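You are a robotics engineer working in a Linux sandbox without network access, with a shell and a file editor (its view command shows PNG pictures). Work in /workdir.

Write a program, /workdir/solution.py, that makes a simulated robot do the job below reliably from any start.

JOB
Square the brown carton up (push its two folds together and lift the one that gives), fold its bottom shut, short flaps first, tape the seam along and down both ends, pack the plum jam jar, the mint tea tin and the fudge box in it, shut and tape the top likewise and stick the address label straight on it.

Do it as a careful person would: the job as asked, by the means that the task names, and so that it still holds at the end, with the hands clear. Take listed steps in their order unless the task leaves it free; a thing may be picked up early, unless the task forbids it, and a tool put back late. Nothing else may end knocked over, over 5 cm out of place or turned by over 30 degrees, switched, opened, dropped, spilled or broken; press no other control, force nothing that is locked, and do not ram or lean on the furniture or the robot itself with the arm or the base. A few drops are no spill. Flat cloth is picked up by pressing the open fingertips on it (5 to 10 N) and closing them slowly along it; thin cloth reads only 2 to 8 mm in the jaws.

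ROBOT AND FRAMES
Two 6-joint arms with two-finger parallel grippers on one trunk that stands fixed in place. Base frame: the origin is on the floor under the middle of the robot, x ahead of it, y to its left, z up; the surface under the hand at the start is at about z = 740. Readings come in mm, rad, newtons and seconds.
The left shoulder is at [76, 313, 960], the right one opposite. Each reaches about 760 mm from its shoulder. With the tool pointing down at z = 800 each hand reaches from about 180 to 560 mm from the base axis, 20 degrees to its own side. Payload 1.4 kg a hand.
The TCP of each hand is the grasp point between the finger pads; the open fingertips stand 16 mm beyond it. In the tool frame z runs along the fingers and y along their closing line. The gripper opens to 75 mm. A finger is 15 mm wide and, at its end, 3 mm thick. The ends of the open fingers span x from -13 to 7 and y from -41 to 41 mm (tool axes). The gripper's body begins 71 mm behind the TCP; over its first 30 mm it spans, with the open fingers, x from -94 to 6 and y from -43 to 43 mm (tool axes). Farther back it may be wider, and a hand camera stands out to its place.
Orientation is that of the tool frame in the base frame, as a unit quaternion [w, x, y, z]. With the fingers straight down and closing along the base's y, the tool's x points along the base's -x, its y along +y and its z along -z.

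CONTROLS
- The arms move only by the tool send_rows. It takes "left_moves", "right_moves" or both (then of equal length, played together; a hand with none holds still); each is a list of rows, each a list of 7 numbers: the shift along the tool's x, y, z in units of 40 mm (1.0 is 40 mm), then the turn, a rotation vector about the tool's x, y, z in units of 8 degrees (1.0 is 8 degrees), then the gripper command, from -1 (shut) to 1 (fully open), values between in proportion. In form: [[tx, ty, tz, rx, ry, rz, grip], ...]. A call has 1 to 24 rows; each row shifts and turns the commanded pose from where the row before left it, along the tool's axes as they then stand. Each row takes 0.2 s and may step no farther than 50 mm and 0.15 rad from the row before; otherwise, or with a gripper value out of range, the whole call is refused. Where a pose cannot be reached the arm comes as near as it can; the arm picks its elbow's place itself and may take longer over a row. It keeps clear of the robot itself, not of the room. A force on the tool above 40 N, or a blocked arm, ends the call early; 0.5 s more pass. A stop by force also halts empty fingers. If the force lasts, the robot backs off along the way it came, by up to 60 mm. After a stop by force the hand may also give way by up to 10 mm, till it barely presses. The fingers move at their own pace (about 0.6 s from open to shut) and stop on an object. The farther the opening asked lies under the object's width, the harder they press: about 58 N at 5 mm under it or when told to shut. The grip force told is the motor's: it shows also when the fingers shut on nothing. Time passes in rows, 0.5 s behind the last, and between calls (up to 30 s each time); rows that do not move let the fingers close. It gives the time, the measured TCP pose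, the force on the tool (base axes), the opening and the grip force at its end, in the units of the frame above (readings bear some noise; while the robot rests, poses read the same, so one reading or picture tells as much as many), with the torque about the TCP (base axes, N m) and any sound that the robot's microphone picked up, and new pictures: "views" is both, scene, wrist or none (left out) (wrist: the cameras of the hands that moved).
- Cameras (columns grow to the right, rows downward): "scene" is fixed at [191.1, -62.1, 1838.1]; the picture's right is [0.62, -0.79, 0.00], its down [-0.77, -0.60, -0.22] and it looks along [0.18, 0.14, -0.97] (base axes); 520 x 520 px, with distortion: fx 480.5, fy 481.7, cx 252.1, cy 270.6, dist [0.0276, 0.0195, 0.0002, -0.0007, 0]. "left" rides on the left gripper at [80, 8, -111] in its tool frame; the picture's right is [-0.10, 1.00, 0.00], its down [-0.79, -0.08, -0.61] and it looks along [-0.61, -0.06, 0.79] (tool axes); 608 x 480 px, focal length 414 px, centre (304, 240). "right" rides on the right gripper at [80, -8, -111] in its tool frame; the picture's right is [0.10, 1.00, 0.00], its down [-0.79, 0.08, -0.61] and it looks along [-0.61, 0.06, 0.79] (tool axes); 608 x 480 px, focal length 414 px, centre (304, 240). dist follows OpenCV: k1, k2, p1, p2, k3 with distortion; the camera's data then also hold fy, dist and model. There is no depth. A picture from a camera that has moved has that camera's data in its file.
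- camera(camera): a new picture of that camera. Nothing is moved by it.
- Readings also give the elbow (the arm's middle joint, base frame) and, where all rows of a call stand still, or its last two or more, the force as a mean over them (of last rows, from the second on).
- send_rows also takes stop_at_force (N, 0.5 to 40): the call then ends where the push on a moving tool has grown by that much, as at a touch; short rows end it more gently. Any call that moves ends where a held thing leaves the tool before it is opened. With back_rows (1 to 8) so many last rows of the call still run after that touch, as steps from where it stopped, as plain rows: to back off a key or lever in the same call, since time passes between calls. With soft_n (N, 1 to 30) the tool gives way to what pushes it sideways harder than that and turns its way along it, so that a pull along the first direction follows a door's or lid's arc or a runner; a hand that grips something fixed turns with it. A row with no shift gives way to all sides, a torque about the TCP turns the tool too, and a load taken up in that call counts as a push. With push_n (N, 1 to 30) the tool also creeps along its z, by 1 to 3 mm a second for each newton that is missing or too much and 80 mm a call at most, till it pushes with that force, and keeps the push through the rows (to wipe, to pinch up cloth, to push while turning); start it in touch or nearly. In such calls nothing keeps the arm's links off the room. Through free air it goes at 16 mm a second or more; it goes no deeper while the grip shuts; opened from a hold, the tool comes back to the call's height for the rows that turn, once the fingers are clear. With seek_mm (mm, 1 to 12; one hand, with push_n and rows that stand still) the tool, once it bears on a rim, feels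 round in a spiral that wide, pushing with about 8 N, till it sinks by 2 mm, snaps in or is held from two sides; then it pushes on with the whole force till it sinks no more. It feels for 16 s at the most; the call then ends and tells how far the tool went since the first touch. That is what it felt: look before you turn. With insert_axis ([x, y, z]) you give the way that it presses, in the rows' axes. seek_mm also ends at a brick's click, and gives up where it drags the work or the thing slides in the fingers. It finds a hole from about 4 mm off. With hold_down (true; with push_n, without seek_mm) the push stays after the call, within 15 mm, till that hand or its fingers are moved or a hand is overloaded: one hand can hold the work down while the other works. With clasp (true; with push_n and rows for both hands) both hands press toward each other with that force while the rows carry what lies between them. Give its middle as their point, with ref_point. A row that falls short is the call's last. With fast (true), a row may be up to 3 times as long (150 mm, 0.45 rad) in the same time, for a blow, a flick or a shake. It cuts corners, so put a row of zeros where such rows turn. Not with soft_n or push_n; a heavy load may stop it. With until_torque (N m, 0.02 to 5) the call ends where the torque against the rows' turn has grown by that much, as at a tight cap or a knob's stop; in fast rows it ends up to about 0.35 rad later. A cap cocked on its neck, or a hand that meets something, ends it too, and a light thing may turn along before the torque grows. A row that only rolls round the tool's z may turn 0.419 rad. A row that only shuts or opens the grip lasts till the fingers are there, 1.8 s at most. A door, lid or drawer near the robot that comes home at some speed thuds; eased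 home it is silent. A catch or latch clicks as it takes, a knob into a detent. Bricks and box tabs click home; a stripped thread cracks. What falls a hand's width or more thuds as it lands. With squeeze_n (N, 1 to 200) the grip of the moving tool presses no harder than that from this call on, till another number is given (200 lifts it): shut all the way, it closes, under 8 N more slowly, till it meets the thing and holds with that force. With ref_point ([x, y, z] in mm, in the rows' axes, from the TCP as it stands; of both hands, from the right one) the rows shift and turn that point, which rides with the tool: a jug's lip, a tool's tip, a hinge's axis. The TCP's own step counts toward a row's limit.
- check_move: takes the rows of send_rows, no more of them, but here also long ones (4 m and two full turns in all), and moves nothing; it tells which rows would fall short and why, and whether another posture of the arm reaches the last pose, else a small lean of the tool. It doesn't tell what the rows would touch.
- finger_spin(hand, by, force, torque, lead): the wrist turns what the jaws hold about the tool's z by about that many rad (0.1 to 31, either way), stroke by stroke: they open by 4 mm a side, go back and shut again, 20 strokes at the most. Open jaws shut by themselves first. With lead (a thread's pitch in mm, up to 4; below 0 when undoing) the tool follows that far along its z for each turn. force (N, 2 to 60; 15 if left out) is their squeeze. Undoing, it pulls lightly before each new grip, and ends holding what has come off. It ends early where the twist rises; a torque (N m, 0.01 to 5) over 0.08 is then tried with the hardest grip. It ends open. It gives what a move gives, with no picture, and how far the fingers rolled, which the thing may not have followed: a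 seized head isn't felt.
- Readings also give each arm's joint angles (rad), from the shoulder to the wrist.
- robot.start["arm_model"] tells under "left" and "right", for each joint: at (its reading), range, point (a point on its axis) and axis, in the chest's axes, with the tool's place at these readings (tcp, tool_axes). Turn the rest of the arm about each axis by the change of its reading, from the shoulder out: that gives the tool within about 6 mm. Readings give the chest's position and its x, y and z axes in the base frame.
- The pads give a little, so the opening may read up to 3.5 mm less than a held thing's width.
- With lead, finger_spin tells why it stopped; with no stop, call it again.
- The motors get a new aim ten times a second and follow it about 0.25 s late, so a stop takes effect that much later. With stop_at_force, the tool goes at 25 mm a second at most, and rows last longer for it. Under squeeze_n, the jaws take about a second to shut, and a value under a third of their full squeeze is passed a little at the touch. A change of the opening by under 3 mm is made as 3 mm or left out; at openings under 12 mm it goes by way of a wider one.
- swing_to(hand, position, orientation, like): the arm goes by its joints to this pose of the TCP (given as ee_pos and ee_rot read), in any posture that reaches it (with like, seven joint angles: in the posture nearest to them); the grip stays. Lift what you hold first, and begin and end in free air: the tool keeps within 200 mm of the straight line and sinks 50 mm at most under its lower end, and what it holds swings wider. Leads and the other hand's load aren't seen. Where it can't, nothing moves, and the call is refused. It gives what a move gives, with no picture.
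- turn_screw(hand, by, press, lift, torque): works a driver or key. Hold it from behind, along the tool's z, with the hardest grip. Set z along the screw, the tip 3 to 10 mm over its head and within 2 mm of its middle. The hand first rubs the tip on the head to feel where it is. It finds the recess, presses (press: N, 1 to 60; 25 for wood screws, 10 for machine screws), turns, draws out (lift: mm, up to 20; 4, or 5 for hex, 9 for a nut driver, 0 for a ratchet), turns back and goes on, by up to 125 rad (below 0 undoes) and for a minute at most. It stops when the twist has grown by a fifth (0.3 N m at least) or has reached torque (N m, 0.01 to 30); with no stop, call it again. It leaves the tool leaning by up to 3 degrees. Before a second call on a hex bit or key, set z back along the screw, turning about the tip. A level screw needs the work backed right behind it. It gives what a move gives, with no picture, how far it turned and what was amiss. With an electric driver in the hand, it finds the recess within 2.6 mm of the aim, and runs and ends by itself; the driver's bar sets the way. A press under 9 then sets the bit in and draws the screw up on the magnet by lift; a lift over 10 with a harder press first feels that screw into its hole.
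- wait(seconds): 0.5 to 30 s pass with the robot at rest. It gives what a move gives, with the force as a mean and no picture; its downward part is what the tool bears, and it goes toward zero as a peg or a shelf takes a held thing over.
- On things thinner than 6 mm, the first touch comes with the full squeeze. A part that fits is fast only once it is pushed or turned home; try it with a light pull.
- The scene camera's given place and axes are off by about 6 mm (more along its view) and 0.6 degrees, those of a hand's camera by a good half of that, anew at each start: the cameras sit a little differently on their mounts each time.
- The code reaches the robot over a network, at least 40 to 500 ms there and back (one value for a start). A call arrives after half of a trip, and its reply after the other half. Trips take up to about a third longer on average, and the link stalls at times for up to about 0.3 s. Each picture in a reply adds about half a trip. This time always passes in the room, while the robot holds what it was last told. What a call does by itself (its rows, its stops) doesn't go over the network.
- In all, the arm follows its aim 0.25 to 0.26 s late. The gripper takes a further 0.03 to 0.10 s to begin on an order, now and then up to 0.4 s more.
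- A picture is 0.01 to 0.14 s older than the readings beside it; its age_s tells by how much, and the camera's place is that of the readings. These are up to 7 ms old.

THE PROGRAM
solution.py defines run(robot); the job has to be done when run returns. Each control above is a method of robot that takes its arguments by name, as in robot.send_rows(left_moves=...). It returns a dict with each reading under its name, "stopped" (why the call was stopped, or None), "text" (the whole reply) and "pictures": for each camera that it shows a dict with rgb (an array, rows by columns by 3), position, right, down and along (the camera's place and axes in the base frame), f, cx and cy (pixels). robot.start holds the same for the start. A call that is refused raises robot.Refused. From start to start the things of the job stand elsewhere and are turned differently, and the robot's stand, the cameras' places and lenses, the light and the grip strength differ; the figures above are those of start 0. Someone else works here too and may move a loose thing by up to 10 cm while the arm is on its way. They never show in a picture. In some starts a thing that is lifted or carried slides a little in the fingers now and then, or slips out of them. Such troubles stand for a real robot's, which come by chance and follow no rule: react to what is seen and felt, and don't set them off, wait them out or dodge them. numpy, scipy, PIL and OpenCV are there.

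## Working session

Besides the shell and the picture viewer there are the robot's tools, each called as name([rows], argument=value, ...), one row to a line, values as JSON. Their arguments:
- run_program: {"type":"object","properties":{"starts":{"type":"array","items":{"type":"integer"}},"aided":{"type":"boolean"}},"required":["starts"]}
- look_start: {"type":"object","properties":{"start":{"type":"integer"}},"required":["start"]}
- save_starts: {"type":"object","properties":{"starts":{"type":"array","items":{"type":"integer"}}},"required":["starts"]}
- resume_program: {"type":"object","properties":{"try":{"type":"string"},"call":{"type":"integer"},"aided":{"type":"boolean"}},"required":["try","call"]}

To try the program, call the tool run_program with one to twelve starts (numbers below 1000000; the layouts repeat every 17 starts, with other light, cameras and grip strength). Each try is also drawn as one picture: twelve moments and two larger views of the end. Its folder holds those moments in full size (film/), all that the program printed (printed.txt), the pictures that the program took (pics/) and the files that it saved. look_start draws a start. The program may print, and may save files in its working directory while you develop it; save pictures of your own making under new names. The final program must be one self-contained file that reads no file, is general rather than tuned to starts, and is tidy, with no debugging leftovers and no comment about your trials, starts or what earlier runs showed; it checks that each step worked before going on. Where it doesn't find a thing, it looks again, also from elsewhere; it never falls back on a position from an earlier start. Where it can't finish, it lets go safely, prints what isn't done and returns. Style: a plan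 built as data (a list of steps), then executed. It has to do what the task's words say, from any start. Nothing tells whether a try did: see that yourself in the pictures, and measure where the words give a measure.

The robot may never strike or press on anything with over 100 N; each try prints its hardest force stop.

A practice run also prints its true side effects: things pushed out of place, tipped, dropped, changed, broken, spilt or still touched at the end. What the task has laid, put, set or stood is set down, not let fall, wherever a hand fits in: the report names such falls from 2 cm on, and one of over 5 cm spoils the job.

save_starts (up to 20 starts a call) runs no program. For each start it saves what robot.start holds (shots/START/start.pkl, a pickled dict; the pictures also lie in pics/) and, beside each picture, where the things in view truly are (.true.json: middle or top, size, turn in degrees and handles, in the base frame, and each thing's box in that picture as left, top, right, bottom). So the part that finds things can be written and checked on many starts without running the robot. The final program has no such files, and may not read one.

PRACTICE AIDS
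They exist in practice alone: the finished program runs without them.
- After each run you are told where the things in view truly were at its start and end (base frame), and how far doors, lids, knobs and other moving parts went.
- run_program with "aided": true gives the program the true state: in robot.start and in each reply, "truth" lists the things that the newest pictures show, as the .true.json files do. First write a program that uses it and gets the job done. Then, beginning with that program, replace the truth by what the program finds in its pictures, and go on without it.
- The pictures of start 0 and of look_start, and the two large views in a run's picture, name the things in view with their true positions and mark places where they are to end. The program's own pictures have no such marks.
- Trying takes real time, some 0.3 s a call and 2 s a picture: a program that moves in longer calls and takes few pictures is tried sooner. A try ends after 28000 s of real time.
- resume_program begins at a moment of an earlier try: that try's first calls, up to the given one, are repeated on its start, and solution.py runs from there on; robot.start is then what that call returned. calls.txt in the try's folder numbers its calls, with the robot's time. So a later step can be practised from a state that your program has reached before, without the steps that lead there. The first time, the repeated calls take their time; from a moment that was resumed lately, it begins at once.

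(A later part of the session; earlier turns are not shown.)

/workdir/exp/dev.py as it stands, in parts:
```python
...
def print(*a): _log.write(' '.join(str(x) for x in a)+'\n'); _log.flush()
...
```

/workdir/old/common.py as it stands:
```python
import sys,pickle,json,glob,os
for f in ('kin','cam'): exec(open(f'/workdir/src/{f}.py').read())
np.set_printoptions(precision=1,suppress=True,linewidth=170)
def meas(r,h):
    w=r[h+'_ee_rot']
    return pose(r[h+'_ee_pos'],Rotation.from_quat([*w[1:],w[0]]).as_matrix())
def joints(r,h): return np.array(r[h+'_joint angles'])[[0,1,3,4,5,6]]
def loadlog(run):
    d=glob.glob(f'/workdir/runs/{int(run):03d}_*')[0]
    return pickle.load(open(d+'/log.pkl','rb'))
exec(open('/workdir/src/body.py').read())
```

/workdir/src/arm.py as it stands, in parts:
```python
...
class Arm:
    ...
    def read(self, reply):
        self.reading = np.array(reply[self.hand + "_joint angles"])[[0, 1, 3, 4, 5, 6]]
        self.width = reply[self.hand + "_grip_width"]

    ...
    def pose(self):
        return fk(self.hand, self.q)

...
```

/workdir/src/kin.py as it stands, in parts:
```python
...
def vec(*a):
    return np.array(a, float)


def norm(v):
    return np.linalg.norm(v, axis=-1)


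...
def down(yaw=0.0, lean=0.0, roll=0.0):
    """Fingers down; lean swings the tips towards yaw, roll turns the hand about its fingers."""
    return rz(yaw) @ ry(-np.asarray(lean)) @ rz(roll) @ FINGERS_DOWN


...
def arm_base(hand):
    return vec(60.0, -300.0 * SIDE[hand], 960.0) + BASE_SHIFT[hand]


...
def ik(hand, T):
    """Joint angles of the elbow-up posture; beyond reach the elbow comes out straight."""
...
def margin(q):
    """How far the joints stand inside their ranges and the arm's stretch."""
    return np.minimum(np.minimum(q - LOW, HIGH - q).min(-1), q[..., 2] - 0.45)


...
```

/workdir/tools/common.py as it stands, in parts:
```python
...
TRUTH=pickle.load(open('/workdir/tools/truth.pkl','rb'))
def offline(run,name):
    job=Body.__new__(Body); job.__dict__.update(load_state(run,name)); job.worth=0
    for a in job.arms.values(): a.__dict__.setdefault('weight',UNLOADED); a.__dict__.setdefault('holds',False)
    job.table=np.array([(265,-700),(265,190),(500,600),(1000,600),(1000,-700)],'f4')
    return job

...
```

```bash
cd /workdir; cat src/flaps.py src/tape.py; cat exp/dev.py exp/aid.py exp/p1.py exp/u1.py
```

```text
# ---------------------------------------------------------------- folding the flaps

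FOLD_FORCE = np.array([(12.5, 9, 10.5), (8.5, 5.5, 3.8)] * 2)  # at 28, 55 and 85 degrees
FOLD_TO = vec(90, 104, 90, 104)
PUSH_RADIUS = vec(60, 56, 60, 56)
SPRING_BACK, SHUT = vec(14, 28, 42, 58), -5
STRADDLE, CREASE_DEPTH, CREASE_TO = 64.0, 34.0, 168.0
CATCH_ANGLE = 41.0  # from here on a long flap keeps the short ones down


def folded(carton, angles):
    """The carton with flaps at these angles; a short flap wedges it square as it goes in."""
    flaps = carton.flaps.copy()
    flaps[list(angles)] = list(angles.values())
    slack = np.clip((80 - flaps[[1, 3]].max()) / max(80 - carton.flaps[[1, 3]].max(), 1), 0.3, 1)
    return Carton(carton.T, 90 + (carton.shear - 90) * slack, flaps)


def pinches(along, slant, side, depth=22):
    """Grasps of a flap, in its frame."""
    return pose(np.c_[along, 0 * along - BOARD / 2, 0 * along + FLAP - depth], ry(slant) @ rz(side) @ FINGERS_DOWN)


def finger_edges(opening):
    """Both ends of each edge of the fingers' front parts, one finger after the other."""
    end = np.array([(6.5, 0, 15.5), (6.5, 3, 15.5), (-5.5, 3, 15.5), (-5.5, 0, 15.5)]) + opening / 2 * Y
    root = np.array([(6.5, 0, -40), (6.5, 20, -40), (-57, 20, -40), (-57, 0, -40)]) + opening / 2 * Y
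    edges = np.array([np.vstack([end, end]), np.vstack([np.roll(end, 1, 0), root])])
    return np.hstack([edges, edges * vec(1, -1, 1)])


def underside(R, opening, inward):
    """The fingers' lowest corner, and the height of their underside over it at every 2 mm inward from there."""
    edges = finger_edges(opening)
    toe = edges[0, (edges[0] @ R[:, 2, :, None])[..., 0].argmin(1)]
    a, b = (edges[:, None] - toe[:, None]) @ np.swapaxes(R, 1, 2)
    share = (np.arange(0, 25, 2)[:, None, None] - a @ inward) / ((b - a) @ inward + 1e-9)
    return toe, np.where(abs(share - 0.5) <= 0.501, a[..., 2] + share * (b - a)[..., 2], 99).min(-1).T


def plan_fold(job, hand, opening, carton, k, places=(-30, 0, 30)):
    """A hand's way with a flap: it bears down on the flap's edge, so that the table holds the carton, then on its face."""
    start = carton.flaps[k]
    angles = np.r_[start, start, start + (FOLD_TO[k] - start) * np.linspace(0, 1, 10) ** 1.2, FOLD_TO[k] - SPRING_BACK]
    stages = [folded(carton, {k: a}) for a in angles]
    faces = np.array([c.frames()[4 + k] for c in stages])
    poses = tip_at(apply(faces[0], FLAP * Z), ATTITUDES)
    sink = give(hand, poses, Z) * FOLD_FORCE[k, 0]
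    usable = (margin(ik(hand, poses)) > 0) & (sink < 90)
    attitudes = ATTITUDES[usable]
    toe, heights = underside(attitudes, opening, carton.frames()[k, :3, 1])
    slopes = np.minimum(np.degrees(np.arctan(np.diff(heights) / 2)), 90 - start)
    ledge = np.cumprod(slopes <= 40, 1)
    half = ledge.sum(1) // 2 * 2
    rating = (12 - half) / 6 + np.maximum((slopes * ledge).max(1) - 20, 0) / 20 + sink[usable] / 120
    tilt, along, n = grid((-20, 0, 20), places, np.flatnonzero((half >= 6) & (heights.min(1) > -0.1)))
    n = n.astype(int)
    R = np.stack([from_rotvec(np.outer(tilt * np.clip(a / 90, 0, 1), faces[0, :3, 0])) @ attitudes[n] for a in angles], 1)
    over, under = half[n, None], heights[n, half[n] // 2, None]
    on_face = np.clip((np.maximum.accumulate(angles) - 74) / (FOLD_TO[k] - 78), 0, 1) if start < 66 else np.ones(len(angles))
    radius = (FLAP - over * sin(angles) - under * cos(angles)) * (1 - on_face) + PUSH_RADIUS[k] * on_face
    radius -= (np.maximum.accumulate(angles) - angles) / 8
    edges = np.linspace(*finger_edges(opening), 9).reshape(-1, 3)
    edges = (edges - toe[n, None])[:, None] @ (np.swapaxes(R, -1, -2) @ faces[:, :3, :3])
    stand_off = np.maximum(np.where(edges[..., 2] < FLAP - radius[..., None], edges[..., 1], 0).max(-1),
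                           (over * cos(angles) - under * sin(angles)) * (1 - on_face))
    spots = np.stack(np.broadcast_arrays(along[:, None], -BOARD - stand_off, radius), -1)
    paths = faces @ pose(spots) @ turned(np.swapaxes(faces[:, :3, :3], 1, 2) @ R) @ pose(-toe[n, None])
    paths[:, :2] = shifted(paths[:, :2], np.outer((40, 8), Z))
    cost = rating[n] + abs(tilt) / 100 + abs(along) / 150 + stand_off[:, SHUT] / 12
    cost += np.sum(((stand_off < 0.5) & (angles < 68))[:, :SHUT], 1) / 2
    avoid = [c.shapes(but=(4 + k,) if k % 2 else (4, 5, 6, 7) if a > 60 else (4 + k, 5, 7)) for c, a in zip(stages, angles)]
    return hand, opening, job.best(hand, paths, opening, cost, want=10, avoid=avoid, but=("arm", "carton")), angles


def plan_crease(job, hand, carton, k):
    """The jaws go down astride a short wall, the inner finger taking the flap along, and pinch the fold."""
    def plan(tilt):
        along, slant, side = grid(range(-48, 49, 8), range(-50, 51, 5), (0, 180))
        R = rx(-tilt) @ ry(slant) @ rz(side) @ FINGERS_DOWN
        across = rx(-tilt) @ Y
        inner = np.array([(0, 44, 85), (0, 44, 42), (0, 36, -26), CREASE_DEPTH * vec(0, sin(CREASE_TO), cos(CREASE_TO))])
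        narrow = max(inner[-1] @ across, 6) + 2 * BOARD
        way = inner - np.outer((STRADDLE, STRADDLE, STRADDLE, narrow - 2 * BOARD), across) / 2
        paths = carton.frames()[k] @ tip_at(way + HALF_DEPTH[k] * Z + along[:, None, None] * X, R[:, None])
        cost = abs(along) / 150 + abs(slant) / 100 + abs(tilt) / 40
        avoid = [carton.shapes(but=(k, 4 + k))] * 4
        return hand, narrow, job.best(hand, paths, STRADDLE - 10, cost, want=18, avoid=avoid, but=("arm", "carton"))

    return job.best_of(plan, zip(range(-8, 33, 8)))


def plan_hold_down(job, hand, carton, short, k, others):
    """A fingertip's way to press a half open short flap down and to leave it under long flap k."""
    angles = np.linspace(carton.flaps[short], 94, 4)[[0, 0, 0, 1, 2, 3, 3, 3]]
    faces = np.array([folded(carton, {short: a}).frames()[4 + short] for a in angles])
    along, n = grid((-36, -24, -12, 0, 12, 24, 36), np.flatnonzero(LEAN <= 60))
    R = ATTITUDES[n.astype(int), None]
    spots = carried(faces, np.c_[along, 0 * along - BOARD, 0 * along + 52]).swapaxes(0, 1)
    paths = touch_at(spots + np.outer((50, 8, 0, 0, 0, 0, 20, 35), Z), -faces[:, :3, 1], R)
    paths = paths @ pose(np.outer((25, 0, 0, 0, 0, 0, 10, 50), -Z))
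    standing_by = carton.shapes(but=(4 + short,))
    coming = [folded(carton, {k: a}).shapes()[4 + k] for a in (30, 48, 65)] + [Balls(others)]
    return job.best(hand, paths, 0, abs(along) / 200, want=20, avoid=[standing_by] * 5 + [standing_by + coming] * 3,
                    also=[[folded(carton, {short: a}).shapes()[4 + short]] for a in angles], but=("arm", "carton"))


def plan_first_long_flap(job, carton, short):
    def plan(hand, opening, k):
        away = np.sign(carton.frames()[k, :3, 0] @ carton.frames()[short, :3, 1])
        fold = plan_fold(job, hand, opening, folded(carton, {short: 90}), k, away * vec(30, 55, 75))
        others = body(hand, ik(hand, fold[2][:SHUT][fold[3][:SHUT] < CATCH_ANGLE + 20][::2]), opening).reshape(-1, 4)
        return k, plan_hold_down(job, OTHER[hand], carton, short, k, others), fold

    return job.best_of(plan, itertools.product(HANDS, (0, 30), (0, 2)))


def press_flap(job, k, hand, opening, path, angles, pause=None):
    """Press a flap shut, harder where it resists; pause is called when it has come to CATCH_ANGLE."""
    job.travel(hand, path[0], opening)
    job.ease(**{hand: path[1]})
    forces = np.interp(angles, (28, 55, 85), FOLD_FORCE[k]) * np.clip((angles - angles[0] + 8) / (angles[0] + 8), 0, 1)
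    forces[SHUT + 1:] = forces[SHUT] * vec(0.5, 0.25, 0, 0)
    toe = finger_edges(opening)[0]
    toe = toe[apply(path[2], toe)[:, 2].argmin()]
    heights = carried(path[2:SHUT + 1], toe)[:, 2]
    first, middle = 2, max(np.abs(angles[:SHUT] - CATCH_ANGLE).argmin(), 2)
    for scale in (1, 1.2, 1.4):
        pressing = np.array([loaded(hand, T, -scale * force * Z) for T, force in zip(path, forces)])
        job.move(step=7, hold=1, **{hand: pressing[first:middle + 1]})
        first, reached = middle, np.interp(-apply(job.arms[hand].pose, toe)[2], -heights, angles[2:SHUT + 1])
        print('   reached %.0f'%reached); relshow(job,hand,k,opening)
        if reached > CATCH_ANGLE - 10:
            break
    if pause:
        pause()
    job.move(step=6, hold=1, **{hand: pressing[middle + 1:SHUT + 1]})
    relshow(job,hand,k,opening)
    return [*pressing[SHUT + 1:], shifted(path[-1], 60 * Z)]


def fold_flap(job, k):
    fold = job.best_of(lambda *how: plan_fold(job, *how, job.carton, k), itertools.product(HANDS, (0, 30)))
    job.park(OTHER[fold[0]])
    job.move(step=12, **{fold[0]: press_flap(job, k, *fold)})


def fold_first_long_flap(job, short):
    """A short flap springs half open, so one hand holds it down until a long one has come over it."""
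    k, hold, fold = plan_first_long_flap(job, job.carton, short)
    holder = OTHER[fold[0]]

    def let_go():
        job.move(step=14, **{holder: hold[-2:]})
        job.things["carton"] += folded(job.carton, {k: CATCH_ANGLE + 10}).shapes()[4 + k:5 + k]
        job.park(holder)

    job.park(fold[0])
    job.travel(holder, hold[0], 0)
    job.ease(**{holder: hold[1]})
    job.move(step=7, hold=1, **{holder: [loaded(holder, T, -force * Z) for T, force in zip(hold[2:], (0, 1.3, 2.6, 4))]})
    relshow(job,holder,short,0)
    job.move(step=12, **{fold[0]: press_flap(job, k, *fold, let_go)})
    return k


def crease_flap(job, k):
    """A flap springs back by nearly half, so one that is pinched flat against its wall stays shut."""
    hand, narrow, path = job.best_of(lambda hand: plan_crease(job, hand, job.carton, k), zip(HANDS))
    job.park(OTHER[hand])
    job.travel(hand, path[0], STRADDLE)
    job.ease(**{hand: path[1]})
    job.move(step=8, hold=1, **{hand: loaded(hand, path[2], -2 * Z)})
    relshow(job,hand,k,STRADDLE)
    job.move(step=2, hold=1, opening=narrow, ramp=True, squeeze=200, **{hand: path[3]})
    relshow(job,hand,k,narrow)
    job.move(step=2.5, hold=1, opening=STRADDLE, ramp=True, **{hand: path[2]})
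    relshow(job,hand,k,STRADDLE)
    job.move(step=14, **{hand: path[0]})

# ---------------------------------------------------------------- taping

# The roller's way: along the seam, over it, the handle's slope, and the push along the seam and upward.
# It goes round the corners through the air, where under pressure the soft arm would throw it off.
UP_FIRST_END = np.array([(-143, -50, 78, 0, 0), (-128, -50, 78, 0, 0), (-124, -50, 78, 7, 0), (-124, -14, 78, 7, 0.7),
                         (-128, -8, 78, 0.3, 0.5)])
ONTO_TOP = np.array([(-130, 17, 78, 0, 0.5), (-100, 17, 78, 0.7, 0.3), (-98, 12.5, 78, 1, 0), (-96, 12.5, 78, 1.2, -6),
                     (-56, 12.5, 78, 1, -6)])
ALONG_TOP = np.array([(14, 12.5, 60, 0.8, -6), (79, 12.5, 42, 0.8, -6)])
OFF_TOP = np.array([(94, 12.5, 34, 0.8, -5), (107, 12.5, 34, 0.6, -3.5), (108, 12.5, 34, 0.5, 0), (140, 14, 34, 0.5, 0),
                    (140, -21, 34, 0, -0.7), (125, -21, 34, 0, -0.7)])
DOWN_LAST_END = np.array([(125, -23, 34, -5, -1.2), (125, -50, 34, -5, -1.8)])
CUT = np.array([(125, -52, 46, -5, -1.5), (125, -52, 60, -5, -1.5), (130, -52, 60, 0, -0.5), (150, -48, 60, 0, 0)])


def seam_of(carton):
    """The frame on the shut flaps whose x runs along the seam, the way the tape is drawn: towards the robot."""
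    T = carton.T @ pose((HALF_DEPTH[0] + BOARD) * Z)
    return T if T[:2, 0] @ (T[:2, 3] - arm_base("right")[:2] * (1, 0.5)) < 0 else T @ turned(rz(180))


def gun_way(job, seam, keys):
    """The right hand's poses for a stretch of the roller's way, and the aims that give its push."""
    poses = gun_at(seam, *keys.T[:3]) @ inv(job.gun_in_hand)
    pushes = keys[:, 3:] @ seam[:3, (0, 2)].T
    return poses, loaded("right", poses, pushes, apply(job.gun_in_hand, ROLLER))


def gun_bulk(job, seam, *stretches):
    poses = np.vstack(gun_way(job, seam, np.vstack(stretches)))
    return body("right", ik("right", poses), 22, placed(job.gun_in_hand, GUN_BALLS)).reshape(-1, 4)


def plan_hold_shut(job, carton):
    """The left hand's way down onto both long flaps, a fingertip on each."""
    seam = seam_of(carton)
    along, lean, tilt, side = grid(range(30, 81, 10), range(-40, 61, 10), (-8, 0, 8), (0, 180))
    R = seam[:3, :3] @ rx(tilt) @ ry(lean) @ rz(side) @ FINGERS_DOWN
    paths = shifted(touch_at(apply(seam, along[:, None] * X), Z, R)[:, None], np.outer((110, 62, 0), Z))
    cost = abs(tilt) / 16 + np.maximum(give("left", paths[:, 2], Z) - 4, 0) / 3 + along / 150
    return job.best("left", paths, 66, cost, want=25, other=gun_bulk(job, seam, UP_FIRST_END[:3:2], ONTO_TOP[::4]), but=("carton",))


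def plan_steadying(job, carton):
    """The left hand's way down onto the taped top, behind the gun."""
    seam = seam_of(carton)
    along, n = grid(range(-80, 21, 20), np.flatnonzero(LEAN <= 60))
    R = ATTITUDES[n.astype(int)]
    paths = shifted(touch_at(apply(seam, along[:, None] * X), Z, R)[:, None], np.outer((45, 0), Z))
    cost = np.maximum(give("left", paths[:, 1], Z) - 5, 0) / 2 + along / 300 + 0.3
    return job.best("left", paths, 0, cost, want=25, touching=("carton",),
                    other=gun_bulk(job, seam, ALONG_TOP[1:], OFF_TOP[3:4], DOWN_LAST_END[1:], CUT[1:2]))


def plan_taping(job, carton):
    poses, aims = gun_way(job, seam_of(carton), np.vstack([UP_FIRST_END, ONTO_TOP, ALONG_TOP, OFF_TOP, DOWN_LAST_END, CUT]))
    job.best("right", poses[None], 22, want=25, but=("arm", "carton", "gun"), load=placed(job.gun_in_hand, GUN_BALLS))
    job.best("right", aims[None], 22, but=("arm", *job.things), want=1e-3, load=NOTHING)
    return plan_hold_shut(job, carton), plan_steadying(job, carton)


def tape_seam(job):
    """Run the gun up one end, along the seam and down the other end, while the left hand holds the carton."""
    seam = seam_of(job.carton)
    hold, steady = plan_taping(job, job.carton)

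    def roll(keys):
        job.move(step=7, turn=4, hold=1, right=gun_way(job, seam, keys)[1])
        G = job.arms["right"].pose @ job.gun_in_hand
        print(job.robot.n,keys[-1],'at',apply(inv(seam),apply(G,ROLLER)),'F',job.arms["right"].effort(apply(job.gun_in_hand,ROLLER))@seam[:3,:3])

    def brace(T, push):
        job.move(step=6, left=loaded("left", T, push * seam[:3, 0] - 13 * Z))

    job.travel("left", hold[0], 72)
    job.ease(left=hold[1])
    job.move(step=7, hold=1, opening=30, ramp=True, left=loaded("left", hold[2], -12 * Z))
    start = gun_way(job, seam, UP_FIRST_END)[0][0]
    job.travel("right", shifted(start, -18 * seam[:3, 0]))
    job.ease(right=start)
    job.arms["right"].weigh()
    held = job.arms["left"].pose
    brace(held, -3)
    roll(UP_FIRST_END[:3])
    roll(UP_FIRST_END[3:])
    brace(held, 0)
    roll(ONTO_TOP)
    job.move(step=10, left=shifted(held, 50 * Z))
    job.carton = folded(job.carton, {0: 90, 2: 90})
    job.things["carton"] = job.carton.shapes()
    job.park("left")
    roll(ALONG_TOP)
    job.travel("left", steady[0], 0)
    job.move(step=8, left=steady[1])
    brace(steady[1], 1.5)
    roll(OFF_TOP)
    roll(DOWN_LAST_END)
    roll(CUT)
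    job.move(step=10, left=[loaded("left", steady[1], -3 * Z), steady[0]])

# ================================================================ development only
import pickle, json, os, time, traceback
np.set_printoptions(precision=1,suppress=True,linewidth=170)
_log=open('out.txt','w')
def print(*a): _log.write(' '.join(str(x) for x in a)+'\n'); _log.flush()
RESUME=None
_tr=open('trace.txt','w')
class Spy:
    def __init__(s,robot,n): s.robot=robot; s.start=robot.start; s.n=n; s.log=[]; s.Refused=robot.Refused; s.last=robot.start
    def __getattr__(s,name):
        def f(**kw):
            r=getattr(s.robot,name)(**kw); s.n+=1; s.last=r
            s.log.append(dict(n=s.n,name=name,r={k:v for k,v in r.items() if k!='pictures'}))
            if 'left_joint angles' in r and s.job:
                import sys; fr=sys._getframe(1)
                while fr.f_code.co_name in('call','move','grip','grasp','ease','<dictcomp>'): fr=fr.f_back
                o=f'{s.n} {fr.f_code.co_name}:{fr.f_lineno} t{r["time_s"]:.0f}'
                for h,a in s.job.arms.items():
                    a.read(r)
                    if h+'_moves' in kw or kw.get('hand')==h or name=='wait': o+=f' {h[0]} {apply(a.pose,TOE)} F{a.effort(TOE)} w{a.width:.0f}'
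                s.log[-1]['order']={h:(ik(h,a.command),a.heading.copy(),ik(h,a.aim)-a.offset) for h,a in s.job.arms.items()}
                _tr.write(' '.join(o.split())+'\n'); _tr.flush()
            if r.get('stopped'): print('  STOP',s.n,r['stopped'][:150])
            for l in r.get('text','').split('\n')[1:]:
                if ':' not in l[:50] and l.strip() or 'sound' in l or 'heard' in l: print('  NOTE',s.n,l[:150])
            return r
        return f
class _P(pickle.Pickler):
    def reducer_override(s,o):
        if isinstance(o,type) and globals().get(o.__name__) is o and o.__module__==Spy.__module__: return (_cls,(o.__name__,))
        return NotImplemented
    def persistent_id(s,o): return '_cls' if o is _cls else None
def _cls(n): return globals()[n]
class _U(pickle.Unpickler):
    def persistent_load(s,p): return _cls
def mark(job,name):
    d=dict(job.__dict__); d.pop('robot'); d['_base']=dict(BASE_SHIFT)
    with open(f'state_{name}.pkl','wb') as f: _P(f).dump((job.robot.n,d))
    print('== mark',name,'call',job.robot.n,'t',[e['r']['time_s'] for e in [{'r':{'time_s':0}}]+job.robot.log if 'time_s' in e['r']][-1],'real %.0f'%(time.time()-_t0))
def _rundir(run):
    import glob
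    n,_,s=str(run).partition('_')
    return glob.glob(f'/workdir/runs/{int(n):03d}_'+(f'start{s}' if s else '*'))[0]
def load_state(run,name):
    return _U(open(_rundir(run)+f'/state_{name}.pkl','rb')).load()
_t0=time.time()
def show(job,*hs):
    for h in hs or HANDS:
        a=job.arms[h]; print('  ',job.robot.n,h[0],'tip',a.tip,'e',a.pose[:3,3]-a.aim[:3,3],rotvec(a.pose[:3,:3]@a.aim[:3,:3].T),'F',a.effort(),'w',a.width)
def truth(job,cam='scene'):
    return {t['name']:t for t in job.call('camera',camera=cam).get('truth',[])}
def angles(t):
    o=[]
    for n,e in t.items():
        if n=='brown carton': o.append('C%s y%s t%s'%([int(x) for x in e['centre']],e['yaw'],e['tilt']))
        elif n.startswith('brown carton') and 'now' in e and (abs(e['now'])>3 or 'wall' in n) and n[13:]!='back wall': o.append(''.join(w[0] for w in n.split()[2:])+'=%d'%e['now'])
    print('     A',' '.join(sorted(o)))
def run(robot):
    job=JOB(robot); job.robot=Spy(robot,0); job.robot.job=job
    if RESUME:
        job.robot.n,d=load_state(*RESUME); job.__dict__.update(d); BASE_SHIFT.update(d['_base'])
        for a in job.arms.values(): a.__dict__.setdefault('weight',UNLOADED); a.__dict__.setdefault('holds',False)
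    try: main(job)
    except Exception: print(traceback.format_exc()[-900:])
    finally: pickle.dump(job.robot.log,open('log.pkl','wb'))
JOB=Body
def step(f,job,*a):
    try: return f(job,*a)
    except Failed as e:
        if not globals().get('DRY'): raise
        print('# dry',f.__name__,e)

# ---- truth stand-ins
def all_truth(job):
    t={}
    for e in job.robot.log:
        for x in e['r'].get('truth',[]): t[x['name']]=x
    return t
def true_carton(t,old=None):
    W=['front','right','back','left']; fl=np.zeros(8) if old is None else old[1].copy(); sh=2.0 if old is None else old[0]; A=[];B=[]
    for n,e in t.items():
        w=n.split()[2:]
        if not n.startswith('brown carton') or 'now' not in e: continue
        if w[1]=='wall': sh=180-e['now'] if w[0]=='back' else e['now']
        else: fl[W.index(w[0])+4*(w[1]=='top')]=e['now']
    S=Carton(np.eye(4),sh,fl).shapes()
    for n,e in t.items():
        w=n.split()[2:]
        if not n.startswith('brown carton') or w==['inside']: continue
        k=0 if not w else W.index(w[0])+{'wall':0,'bottom':4,'top':8}[w[1]]
        A.append(S[k].T[:3,3]); B.append(e['centre'])
        if 'axis' in e and k>3: A.append(Carton(np.eye(4),sh,fl).frames()[k,:3,3]); B.append(e['pivot'])
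    A,B=np.array(A),np.array(B,float); R=Rotation.align_vectors(B-B.mean(0),A-A.mean(0))[0].as_matrix()
    return pose(B.mean(0)-R@A.mean(0),R),sh,fl
def peek(job,cams=('scene',),say=True):
    if globals().get('DRY'): return job.carton
    t={}
    for c in cams: t.update(truth(job,c))
    T,sh,fl=true_carton(t,getattr(job,'_tc',None)); job._tc=(sh,fl)
    if T[2,2]<-0.7: T,sh,fl=T@turned(rx(180)),180-sh,fl[[6,5,4,7,2,1,0,3]]
    if say: print('  ',job.robot.n,'T',T[:3,3],'z',(T[:3,2]*100).round(),'x',(T[:3,0]*100).round(),'sh',sh,'fl',fl.astype(int))
    return Carton(T,sh,fl)
def true_things(job):
    t={x['name']:x for x in job.robot.start['truth']}; t.update(all_truth(job))
    F=lambda n:flat(*t[n]['centre'][:2],t[n]['yaw'])
    job.things.pop('unexplored',None)
    job.things['feeder']=[standing(F('label feeder'),(120,118,75)),standing(F('address label'),(76,114,8),810)]
    job.things['tray']=[standing(F('gift tray'),(200,170,12))]
    for n in ('plum jam jar','mint tea tin','fudge box'): job.things[n]=[standing(F(n),t[n]['size'],744)]
    job.things['gun']=[standing(F('blue tape gun'),(307,125,58))]
    P=job.points; P=P[(P[:,2]>830)&(P[:,2]<1010)&(P[:,0]<900)&(np.abs(P[:,1])<500)&(P[:,0]>560)]
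    best=max((np.linalg.lstsq(np.c_[P[k,1:],np.ones(3)],P[k,0],rcond=None)[0] for k in job.rng.integers(len(P),size=(200,3))),key=lambda c:np.sum(np.abs(np.c_[P[:,1:],np.ones(len(P))]@c-P[:,0])<3))
    P=P[np.abs(np.c_[P[:,1:],np.ones(len(P))]@best-P[:,0])<3]
    R=axes_zx(vec(1,-best[0],-best[1]),-Z); c=P.mean(0); y=P@R[:,1]; c=c+R[:,1]*((y.min()+y.max())/2-c@R[:,1]); c=c+R[:,0]*(872-c[2])/R[2,0]
    job.things['leaflet']=[Box(pose(c+R[:,2]*40,R),(310,460,80))]
    print('leaflet',c,R[:,2]*100,np.ptp(y)); job.t0=t
def see(job,*a,dry=None):
    job.carton=dry if dry and globals().get('DRY') else peek(job,*a); job.things['carton']=job.carton.shapes()
def watch(job): peek(job)
Body.watch=watch
def true_gun(job,cam='right'):
    if globals().get('DRY'): return job.gun
    t=truth(job,cam).get('blue tape gun'); print('   gun',t and {k:v for k,v in t.items() if k not in('name','size')})
    return t and vec(*t['handles'][0][:2],t['yaw'])
TABLE10=np.array([(265,-700),(265,190),(500,600),(1000,600),(1000,-700)],'f4')
DRY_=lambda: globals().get('DRY')
def gunshow(job):
    a=job.arms['right']; G=a.pose@inv(TAPING_GRASP); print('  ',job.robot.n,'h',G[:3,3],'c',apply(G,(93.5,16,0)),'r',apply(G,ROLLER),'F',a.effort(apply(inv(TAPING_GRASP),ROLLER)),'trim',a.trim*57,'W %.1f'%a.weight[0]); return G
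def after(job,dry): see(job,('scene','left','right'),dry=dry)
def relshow(job,hand,k,opening):
    if DRY_(): return
    c=peek(job,say=False); a=job.arms[hand]; E=apply(a.pose,finger_edges(opening)[0]); W=c.frames()[k]
    P=apply(inv(c.frames()[4+k]),E); toe=P[E[:,2].argmin()]
    print('   fl %.0f sh %.1f box'%(c.flaps[k],c.shear),apply(inv(job.carton.frames()[k]),W[:3,3])[:2],'toe',toe[1:],'F',a.effort(TOE)@W[:3,:3],'tilt %.1f'%np.degrees(np.arccos(c.T[2,2])),'legs',c.flaps[[4,6]],'w',a.width,[e['r'][hand+'_grip_force'] for e in job.robot.log if 'left_grip_force' in e['r']][-1])
RESUME=('29','square')
def main(job):
    job.table=TABLE10; job.gun=job.gun_home=vec(380,-511,1)
    stand_up(job,vec(440,10,-20)); after(job,Carton(upright((440,20,-20)),84)); mark(job,'up')
    for k in (3,1):
        fold_flap(job,k); after(job,folded(job.carton,{k:55})); mark(job,f'flap{k}')
        if k==3: crease_flap(job,k); after(job,folded(job.carton,{k:88})); mark(job,f'crease{k}')
    k=fold_first_long_flap(job,1); after(job,folded(job.carton,{k:48,1:87})); mark(job,'long1')
    if job.carton.flaps[k]<35 or job.carton.flaps[1]<75: return
    fold_flap(job,2-k); after(job,folded(job.carton,{2-k:48})); mark(job,'long2')
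    if job.carton.flaps[2-k]<35: return
    spot=gun_spot(job,job.gun_home); print('spot',spot); job.park('left')
    shift_gun(job,spot); job.gun=true_gun(job) 
    take_gun(job); gunshow(job); after(job,job.carton); mark(job,'gun')
    seam=seam_of(job.carton); S=END+20+TAB
    s=np.array([-S,-END-20,-END,-50,40,END,END+20,S]); st=np.array([78,78,78,78,45,30,30,30])
    P=taping_poses(seam,s,st); q=ik('right',P); print('# margins',margin(q).round(2).tolist(),job.room('right',q,22,but=('arm','carton')))
    others=body('right',q[:4],22,job.arms['right'].load).reshape(-1,4)
    job.worth=0; path=plan_hold_shut(job,job.carton,others); print('# hold',job.worth,apply(inv(seam),path[2,:3,3]),path[2,:3,2]@seam[:3,:3]*100,path[2,:3,0]@seam[:3,:3]*100,give('left',path[2],Z))
    hold_shut(job,path); after(job,folded(job.carton,{0:90,2:90})); show(job,'left'); mark(job,'hold')
    job.travel('right',taping_poses(seam,-S,78,35)); job.ease(right=taping_poses(seam,-S,78,15)); job.arms['right'].weigh(); gunshow(job); true_gun(job,'scene'); mark(job,'ready')
RESUME=('60','gundown')
def main(job):
    c=job.carton
    M=tumbling(c,flat(480,40,-10,0)@turned(ry(90)),(0,0))[-1].T
    clamp_and_carry(job,M,20)
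    if DRY_(): job.carton=Carton(M,c.shear,c.flaps); job.things['carton']=job.carton.shapes()
    else: after(job,None)
    mark(job,'quarter')
    clamp_and_carry(job,flat(485,10,-20,794)@turned(ry(180)),34)
    after(job,job.carton); mark(job,'turned')
```

View /workdir/pics/card.png

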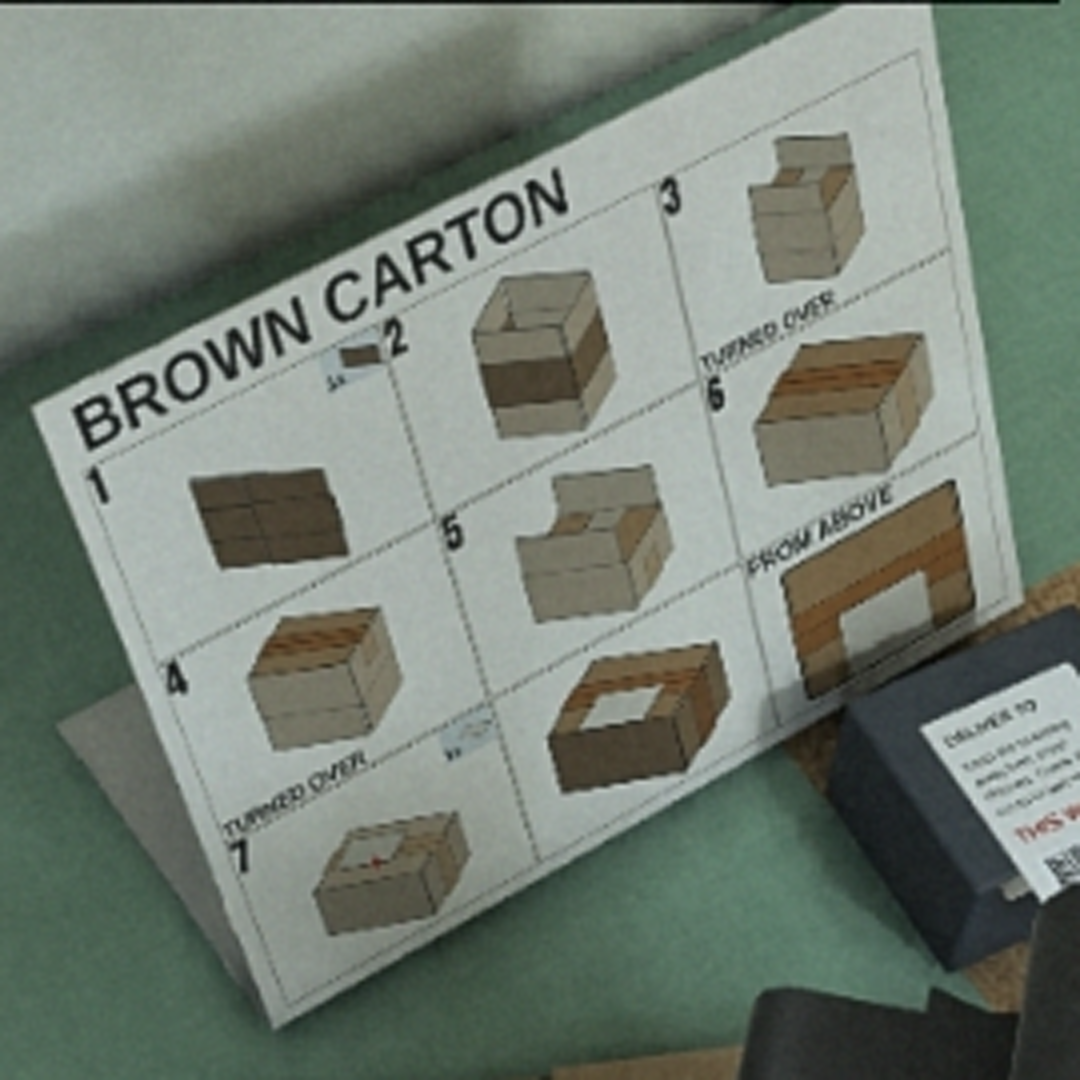

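```bash
cd /workdir; ls runs | tail -5; ls runs/070*; cat tools/common.py; cat tools/dry
```

```text
066_start10
067_start10
068_start10
069_start10
070_start10
calls.txt
film
film.png
log.pkl
out.txt
pics
printed.txt
solution.py
state_quarter.pkl
state_turned.pkl
trace.txt
import sys,pickle,json,glob,os,time
_src=''.join(open('/workdir/'+f).read() for f in open('/workdir/src/ORDER').read().split())
exec(_src)
np.set_printoptions(precision=1,suppress=True,linewidth=170)
def meas(r,h):
    w=r[h+'_ee_rot']
    return pose(r[h+'_ee_pos'],Rotation.from_quat([*w[1:],w[0]]).as_matrix())
def joints(r,h): return np.array(r[h+'_joint angles'])[[0,1,3,4,5,6]]
def rundir(run):
    run=str(run); n,_,s=run.partition('_')
    return glob.glob(f'/workdir/runs/{int(n):03d}_'+(f'start{s}' if s else '*'))[0]
def loadlog(run): return pickle.load(open(rundir(run)+'/log.pkl','rb'))
def _cls(n): return globals()[n]
class _U(pickle.Unpickler):
    def persistent_load(s,p): return _cls
def load_state(run,name):
    d=_U(open(rundir(run)+f'/state_{name}.pkl','rb')).load()[1]
    BASE_SHIFT.update(d.get('_base',{h:np.zeros(3) for h in HANDS}))
    for v in d.get('views',[]):
        if not hasattr(v,'held'): v.held=inv(fk(v.hand,v.reading))@v.told; v.covers=[]
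    return d
TRUTH=pickle.load(open('/workdir/tools/truth.pkl','rb'))
def offline(run,name):
    job=Body.__new__(Body); job.__dict__.update(load_state(run,name)); job.worth=0
    for a in job.arms.values(): a.__dict__.setdefault('weight',UNLOADED); a.__dict__.setdefault('holds',False)
    job.table=np.array([(265,-700),(265,190),(500,600),(1000,600),(1000,-700)],'f4')
    return job

def pic_view(job,path):
    from PIL import Image
    j=json.load(open(path[:-4]+'.json')); j['rgb']=np.array(Image.open(path).convert('RGB')); v=View(j); h=path[:-4].split('_')[-1]
    if h=='scene': return v
    a=job.arms[h]; v.hand=h; v.held=[w.held for w in job.views if w.hand==h][0]; v.opening=OPEN
    v.reading=ik(h,shifted(v.T@inv(v.held),BASE_SHIFT[h])); v.T=fk(h,v.reading+a.offset)@v.held@a.mount
    return v
def draw(im,v,segs,col=(255,0,0),S=1):
    for a,b in np.reshape(segs,(-1,2,3)):
        P=np.linspace(a,b,6); ok=apply(inv(v.T),P)[:,2]>20
        if ok.sum()>1: cv2.polylines(im,[(((v.project(P[ok])+.5)*S-.5)*16).astype(np.int32)],False,col,1,cv2.LINE_AA,4)
    return im
def box_edges(b):
    c=apply(b.T,grid((-1,1),(-1,1),(-1,1)).T*b.half)
    return np.array([(c[i],c[j]) for i in range(8) for j in range(i) if bin(i^j).count('1')==1])
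#!/usr/bin/env python3
# dry run of solution.py against a robot that goes where it is told
import os,sys,pickle,glob,numpy as np
if sys.argv[1]=='no': compile(open('/workdir/solution.py').read(),'s','exec'); sys.exit()
os.makedirs('/tmp/dry',exist_ok=True); os.chdir('/tmp/dry')
g={'__name__':'sol'}; exec(compile(open('/workdir/solution.py').read(),'solution.py','exec'),g)
class Fake:
    class Refused(Exception): pass
    def __init__(s):
        s.start=pickle.load(open(f'/workdir/shots/{sys.argv[1]}/start.pkl','rb')); s.truth=[]
        if g['RESUME']:
            n=g['load_state'](*g['RESUME'])[0]; print('resume',os.path.basename(g['_rundir'](g['RESUME'][0])),'call',n)
    def __getattr__(s,n):
        def f(**kw):
            r=dict(s.start); r['stopped']=None; r['text']=''
            for k,rows in kw.items():
                if k.endswith('_moves'):
                    a=np.array(rows); assert len(a)<=24
                    if np.linalg.norm(a[:,:3],axis=1).max()>1.25 or np.linalg.norm(a[:,3:6],axis=1).max()>1.07: print('row too long',np.linalg.norm(a[:,:3],axis=1).max(),np.linalg.norm(a[:,3:6],axis=1).max())
            for h,a in J[0].arms.items():
                q=g['ik'](h,a.aim)-a.offset
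                if n=='swing_to' and kw['hand']==h: q=np.delete(kw['like'],2)
                r[h+'_joint angles']=np.insert(q,2,0); r[h+'_grip_width']=a.opening
            return r
        return f
J=[]; m=g['main']
def main(job): J.append(job); m(job)
def grasp(s,hand,a,b,*r,**k): s.grip(hand,(a+b)/2); s.arms[hand].holds=True
g['Body'].grasp=grasp
g['main']=main; g['DRY']=True
g['run'](Fake())
L=open('out.txt').read().split('\n')
t=[i for i,l in enumerate(L) if 'Traceback' in l or l.startswith('  File')]
print('\n'.join([l for l in L if l.startswith('#')]+(L[t[0]:][-9:] if t else [])))
```

```bash
cd /workdir; cat > /tmp/a.py <<'E'
exec(open('/workdir/tools/common.py').read())
for s in range(17):
    t=TRUTH[s]; o=f'{s:2d} '
    for n in ('gift tray','fudge box','plum jam jar','mint tea tin'):
        if n not in t: o+=n+' -- '; continue
        c=np.array(t[n]['centre']); d=c-arm_base('left'); o+=f'| {n[:3]} {c[0]:.0f},{c[1]:.0f} r{norm(d[:2]):.0f} '
        if n[0] in 'gf': o+=f'y{t[n]["yaw"]:.0f} '
        if n[0]=='f':
            L=np.arange(-20,80,2.)
            for k in (0,180):
                m=margin(ik('left',pose(np.tile(c+vec(0,0,15),(len(L),1)),down(t[n]['yaw']+k,L))))
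                o+=f'[{L[m>0.12].min():.0f},{L[m>0.12].max():.0f}]' if (m>0.12).any() else '[]'
    print(o)
job=offline(70,'turned'); print(job.carton.T,job.carton.flaps,job.carton.shear)
print(TRUTH[10]['fudge box'],TRUTH[10]['plum jam jar'],TRUTH[10]['gift tray'])
E
python3 /tmp/a.py; ls runs/070_start10/pics runs/070_start10/film; cat runs/070_start10/out.txt | tail -5
```

```text
 0 | gif 509,253 r451 y177 | fud 512,298 r452 y179 [][-6,72]| plu 562,210 r510 | min 457,216 r406 
 1 | gif 562,368 r507 y-176 | fud 559,413 r512 y-174 [][8,78]| plu 619,331 r560 | min 515,325 r456 
 2 gift tray -- | fud 635,381 r581 y122 [][50,78]| plu 590,291 r530 | min 537,382 r484 
 3 | gif 536,300 r476 y178 | fud 538,345 r480 y-180 [][0,74]| plu 590,258 r532 | min 485,262 r427 
 4 | gif 450,400 r403 y-49 | fud 416,370 r363 y-47 [-20,78][-20,-12]| plu 444,467 r419 | min 513,389 r462 
 5 | gif 643,403 r592 y-42 | fud 613,370 r557 y-40 [22,78][]| plu 629,470 r594 | min 707,399 r655 
 6 | gif 543,463 r510 y101 | fud 587,472 r554 y103 [][]| plu 514,402 r465 | min 494,505 r480 
 7 | gif 506,348 r449 y57 | fud 544,324 r485 y59 [-6,78][]| plu 443,323 r384 | min 499,412 r453 
 8 gift tray -- | fud 518,424 r474 y-106 [-20,-20][-10,78]| plu 616,450 r576 | min 583,350 r525 
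 9 | gif 499,426 r457 y102 | fud 543,435 r502 y104 [-20,52][-20,44]| plu 471,364 r416 | min 450,467 r424 
10 gift tray -- | fud 513,320 r453 y-64 [-20,78][-20,6]| plu 568,406 r519 | min 611,310 r551 
11 gift tray -- | fud 641,-111 r712 y100 [][]| plu 564,-176 r693 | min 550,-72 r615 
12 gift tray -- | fud 581,362 r525 y-42 [12,78][]| plu 600,461 r563 | min 676,388 r622 
13 | gif 539,-120 r637 y-49 | fud 505,-150 r633 y-47 [36,78][]| plu 533,-53 r590 | min 602,-132 r693 
14 | gif 486,418 r442 y87 | fud 531,415 r485 y89 [-18,78][-20,26]| plu 442,366 r388 | min 449,470 r425 
15 | gif 377,381 r327 y-59 | fud 339,357 r285 y-57 [-20,68][-20,12]| plu 383,449 r356 | min 438,359 r383 
16 | gif 556,326 r497 y-118 | fud 516,348 r459 y-116 [][-16,78]| plu 617,356 r560 | min 567,263 r508 
[[ -0.9  -0.3  -0.  489. ]
 [  0.3  -0.9   0.    7.4]
 [ -0.   -0.    1.  792.8]
 [  0.    0.    0.    1. ]] [ 0.9  1.3  1.   1.3 90.3 89.9 90.3 90. ] 90.2
runs/070_start10/film:
00_581s.png
01_602s.png
02_606s.png
03_606s.png
04_609s.png
05_612s.png
06_624s.png
07_627s.png
08_631s.png
09_631s.png
10_634s.png
11_634s.png

runs/070_start10/pics:
355_right.json
355_right.png
363_scene.json
363_scene.png
365_scene.json
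365_scene.png
367_scene.json
367_scene.png
369_scene.json
369_scene.png
370_left.json
370_left.png
371_right.json
371_right.png
378_scene.json
378_scene.png
380_scene.json
380_scene.png
382_scene.json
382_scene.png
384_scene.json
384_scene.png
385_left.json
385_left.png
386_right.json
386_right.png
   330 T [489.3   7.9 792.8] z [ -0.   0. 100.] x [-95.  32.  -0.] sh 90.2 fl [ 0  1  1  1 90 90 90 90]
   330 l tip [514.4  83.1 840.8] e [26.6 17.7 16.5] [ 0.5 -5.   5. ] F [-2.1 -5.6 -2.3] w 0.0
   330 r tip [462.1 -64.5 828.8] e [-1.5 -8.9  0.6] [0.5 0.7 0.2] F [ 1.4  5.5 -1. ] w 49.8
   334 T [489.    7.4 792.8] z [ -0.   0. 100.] x [-95.  32.  -0.] sh 90.2 fl [ 0  1  1  1 90 89 90 90]
== mark turned call 334 t 633.5 real 74Traceback (most recent call last):
  File "/tmp/a.py", line 15, in <module>
    print(TRUTH[10]['fudge box'],TRUTH[10]['plum jam jar'],TRUTH[10]['gift tray'])
                                                           ~~~~~~~~~^^^^^^^^^^^^^
KeyError: 'gift tray'
```

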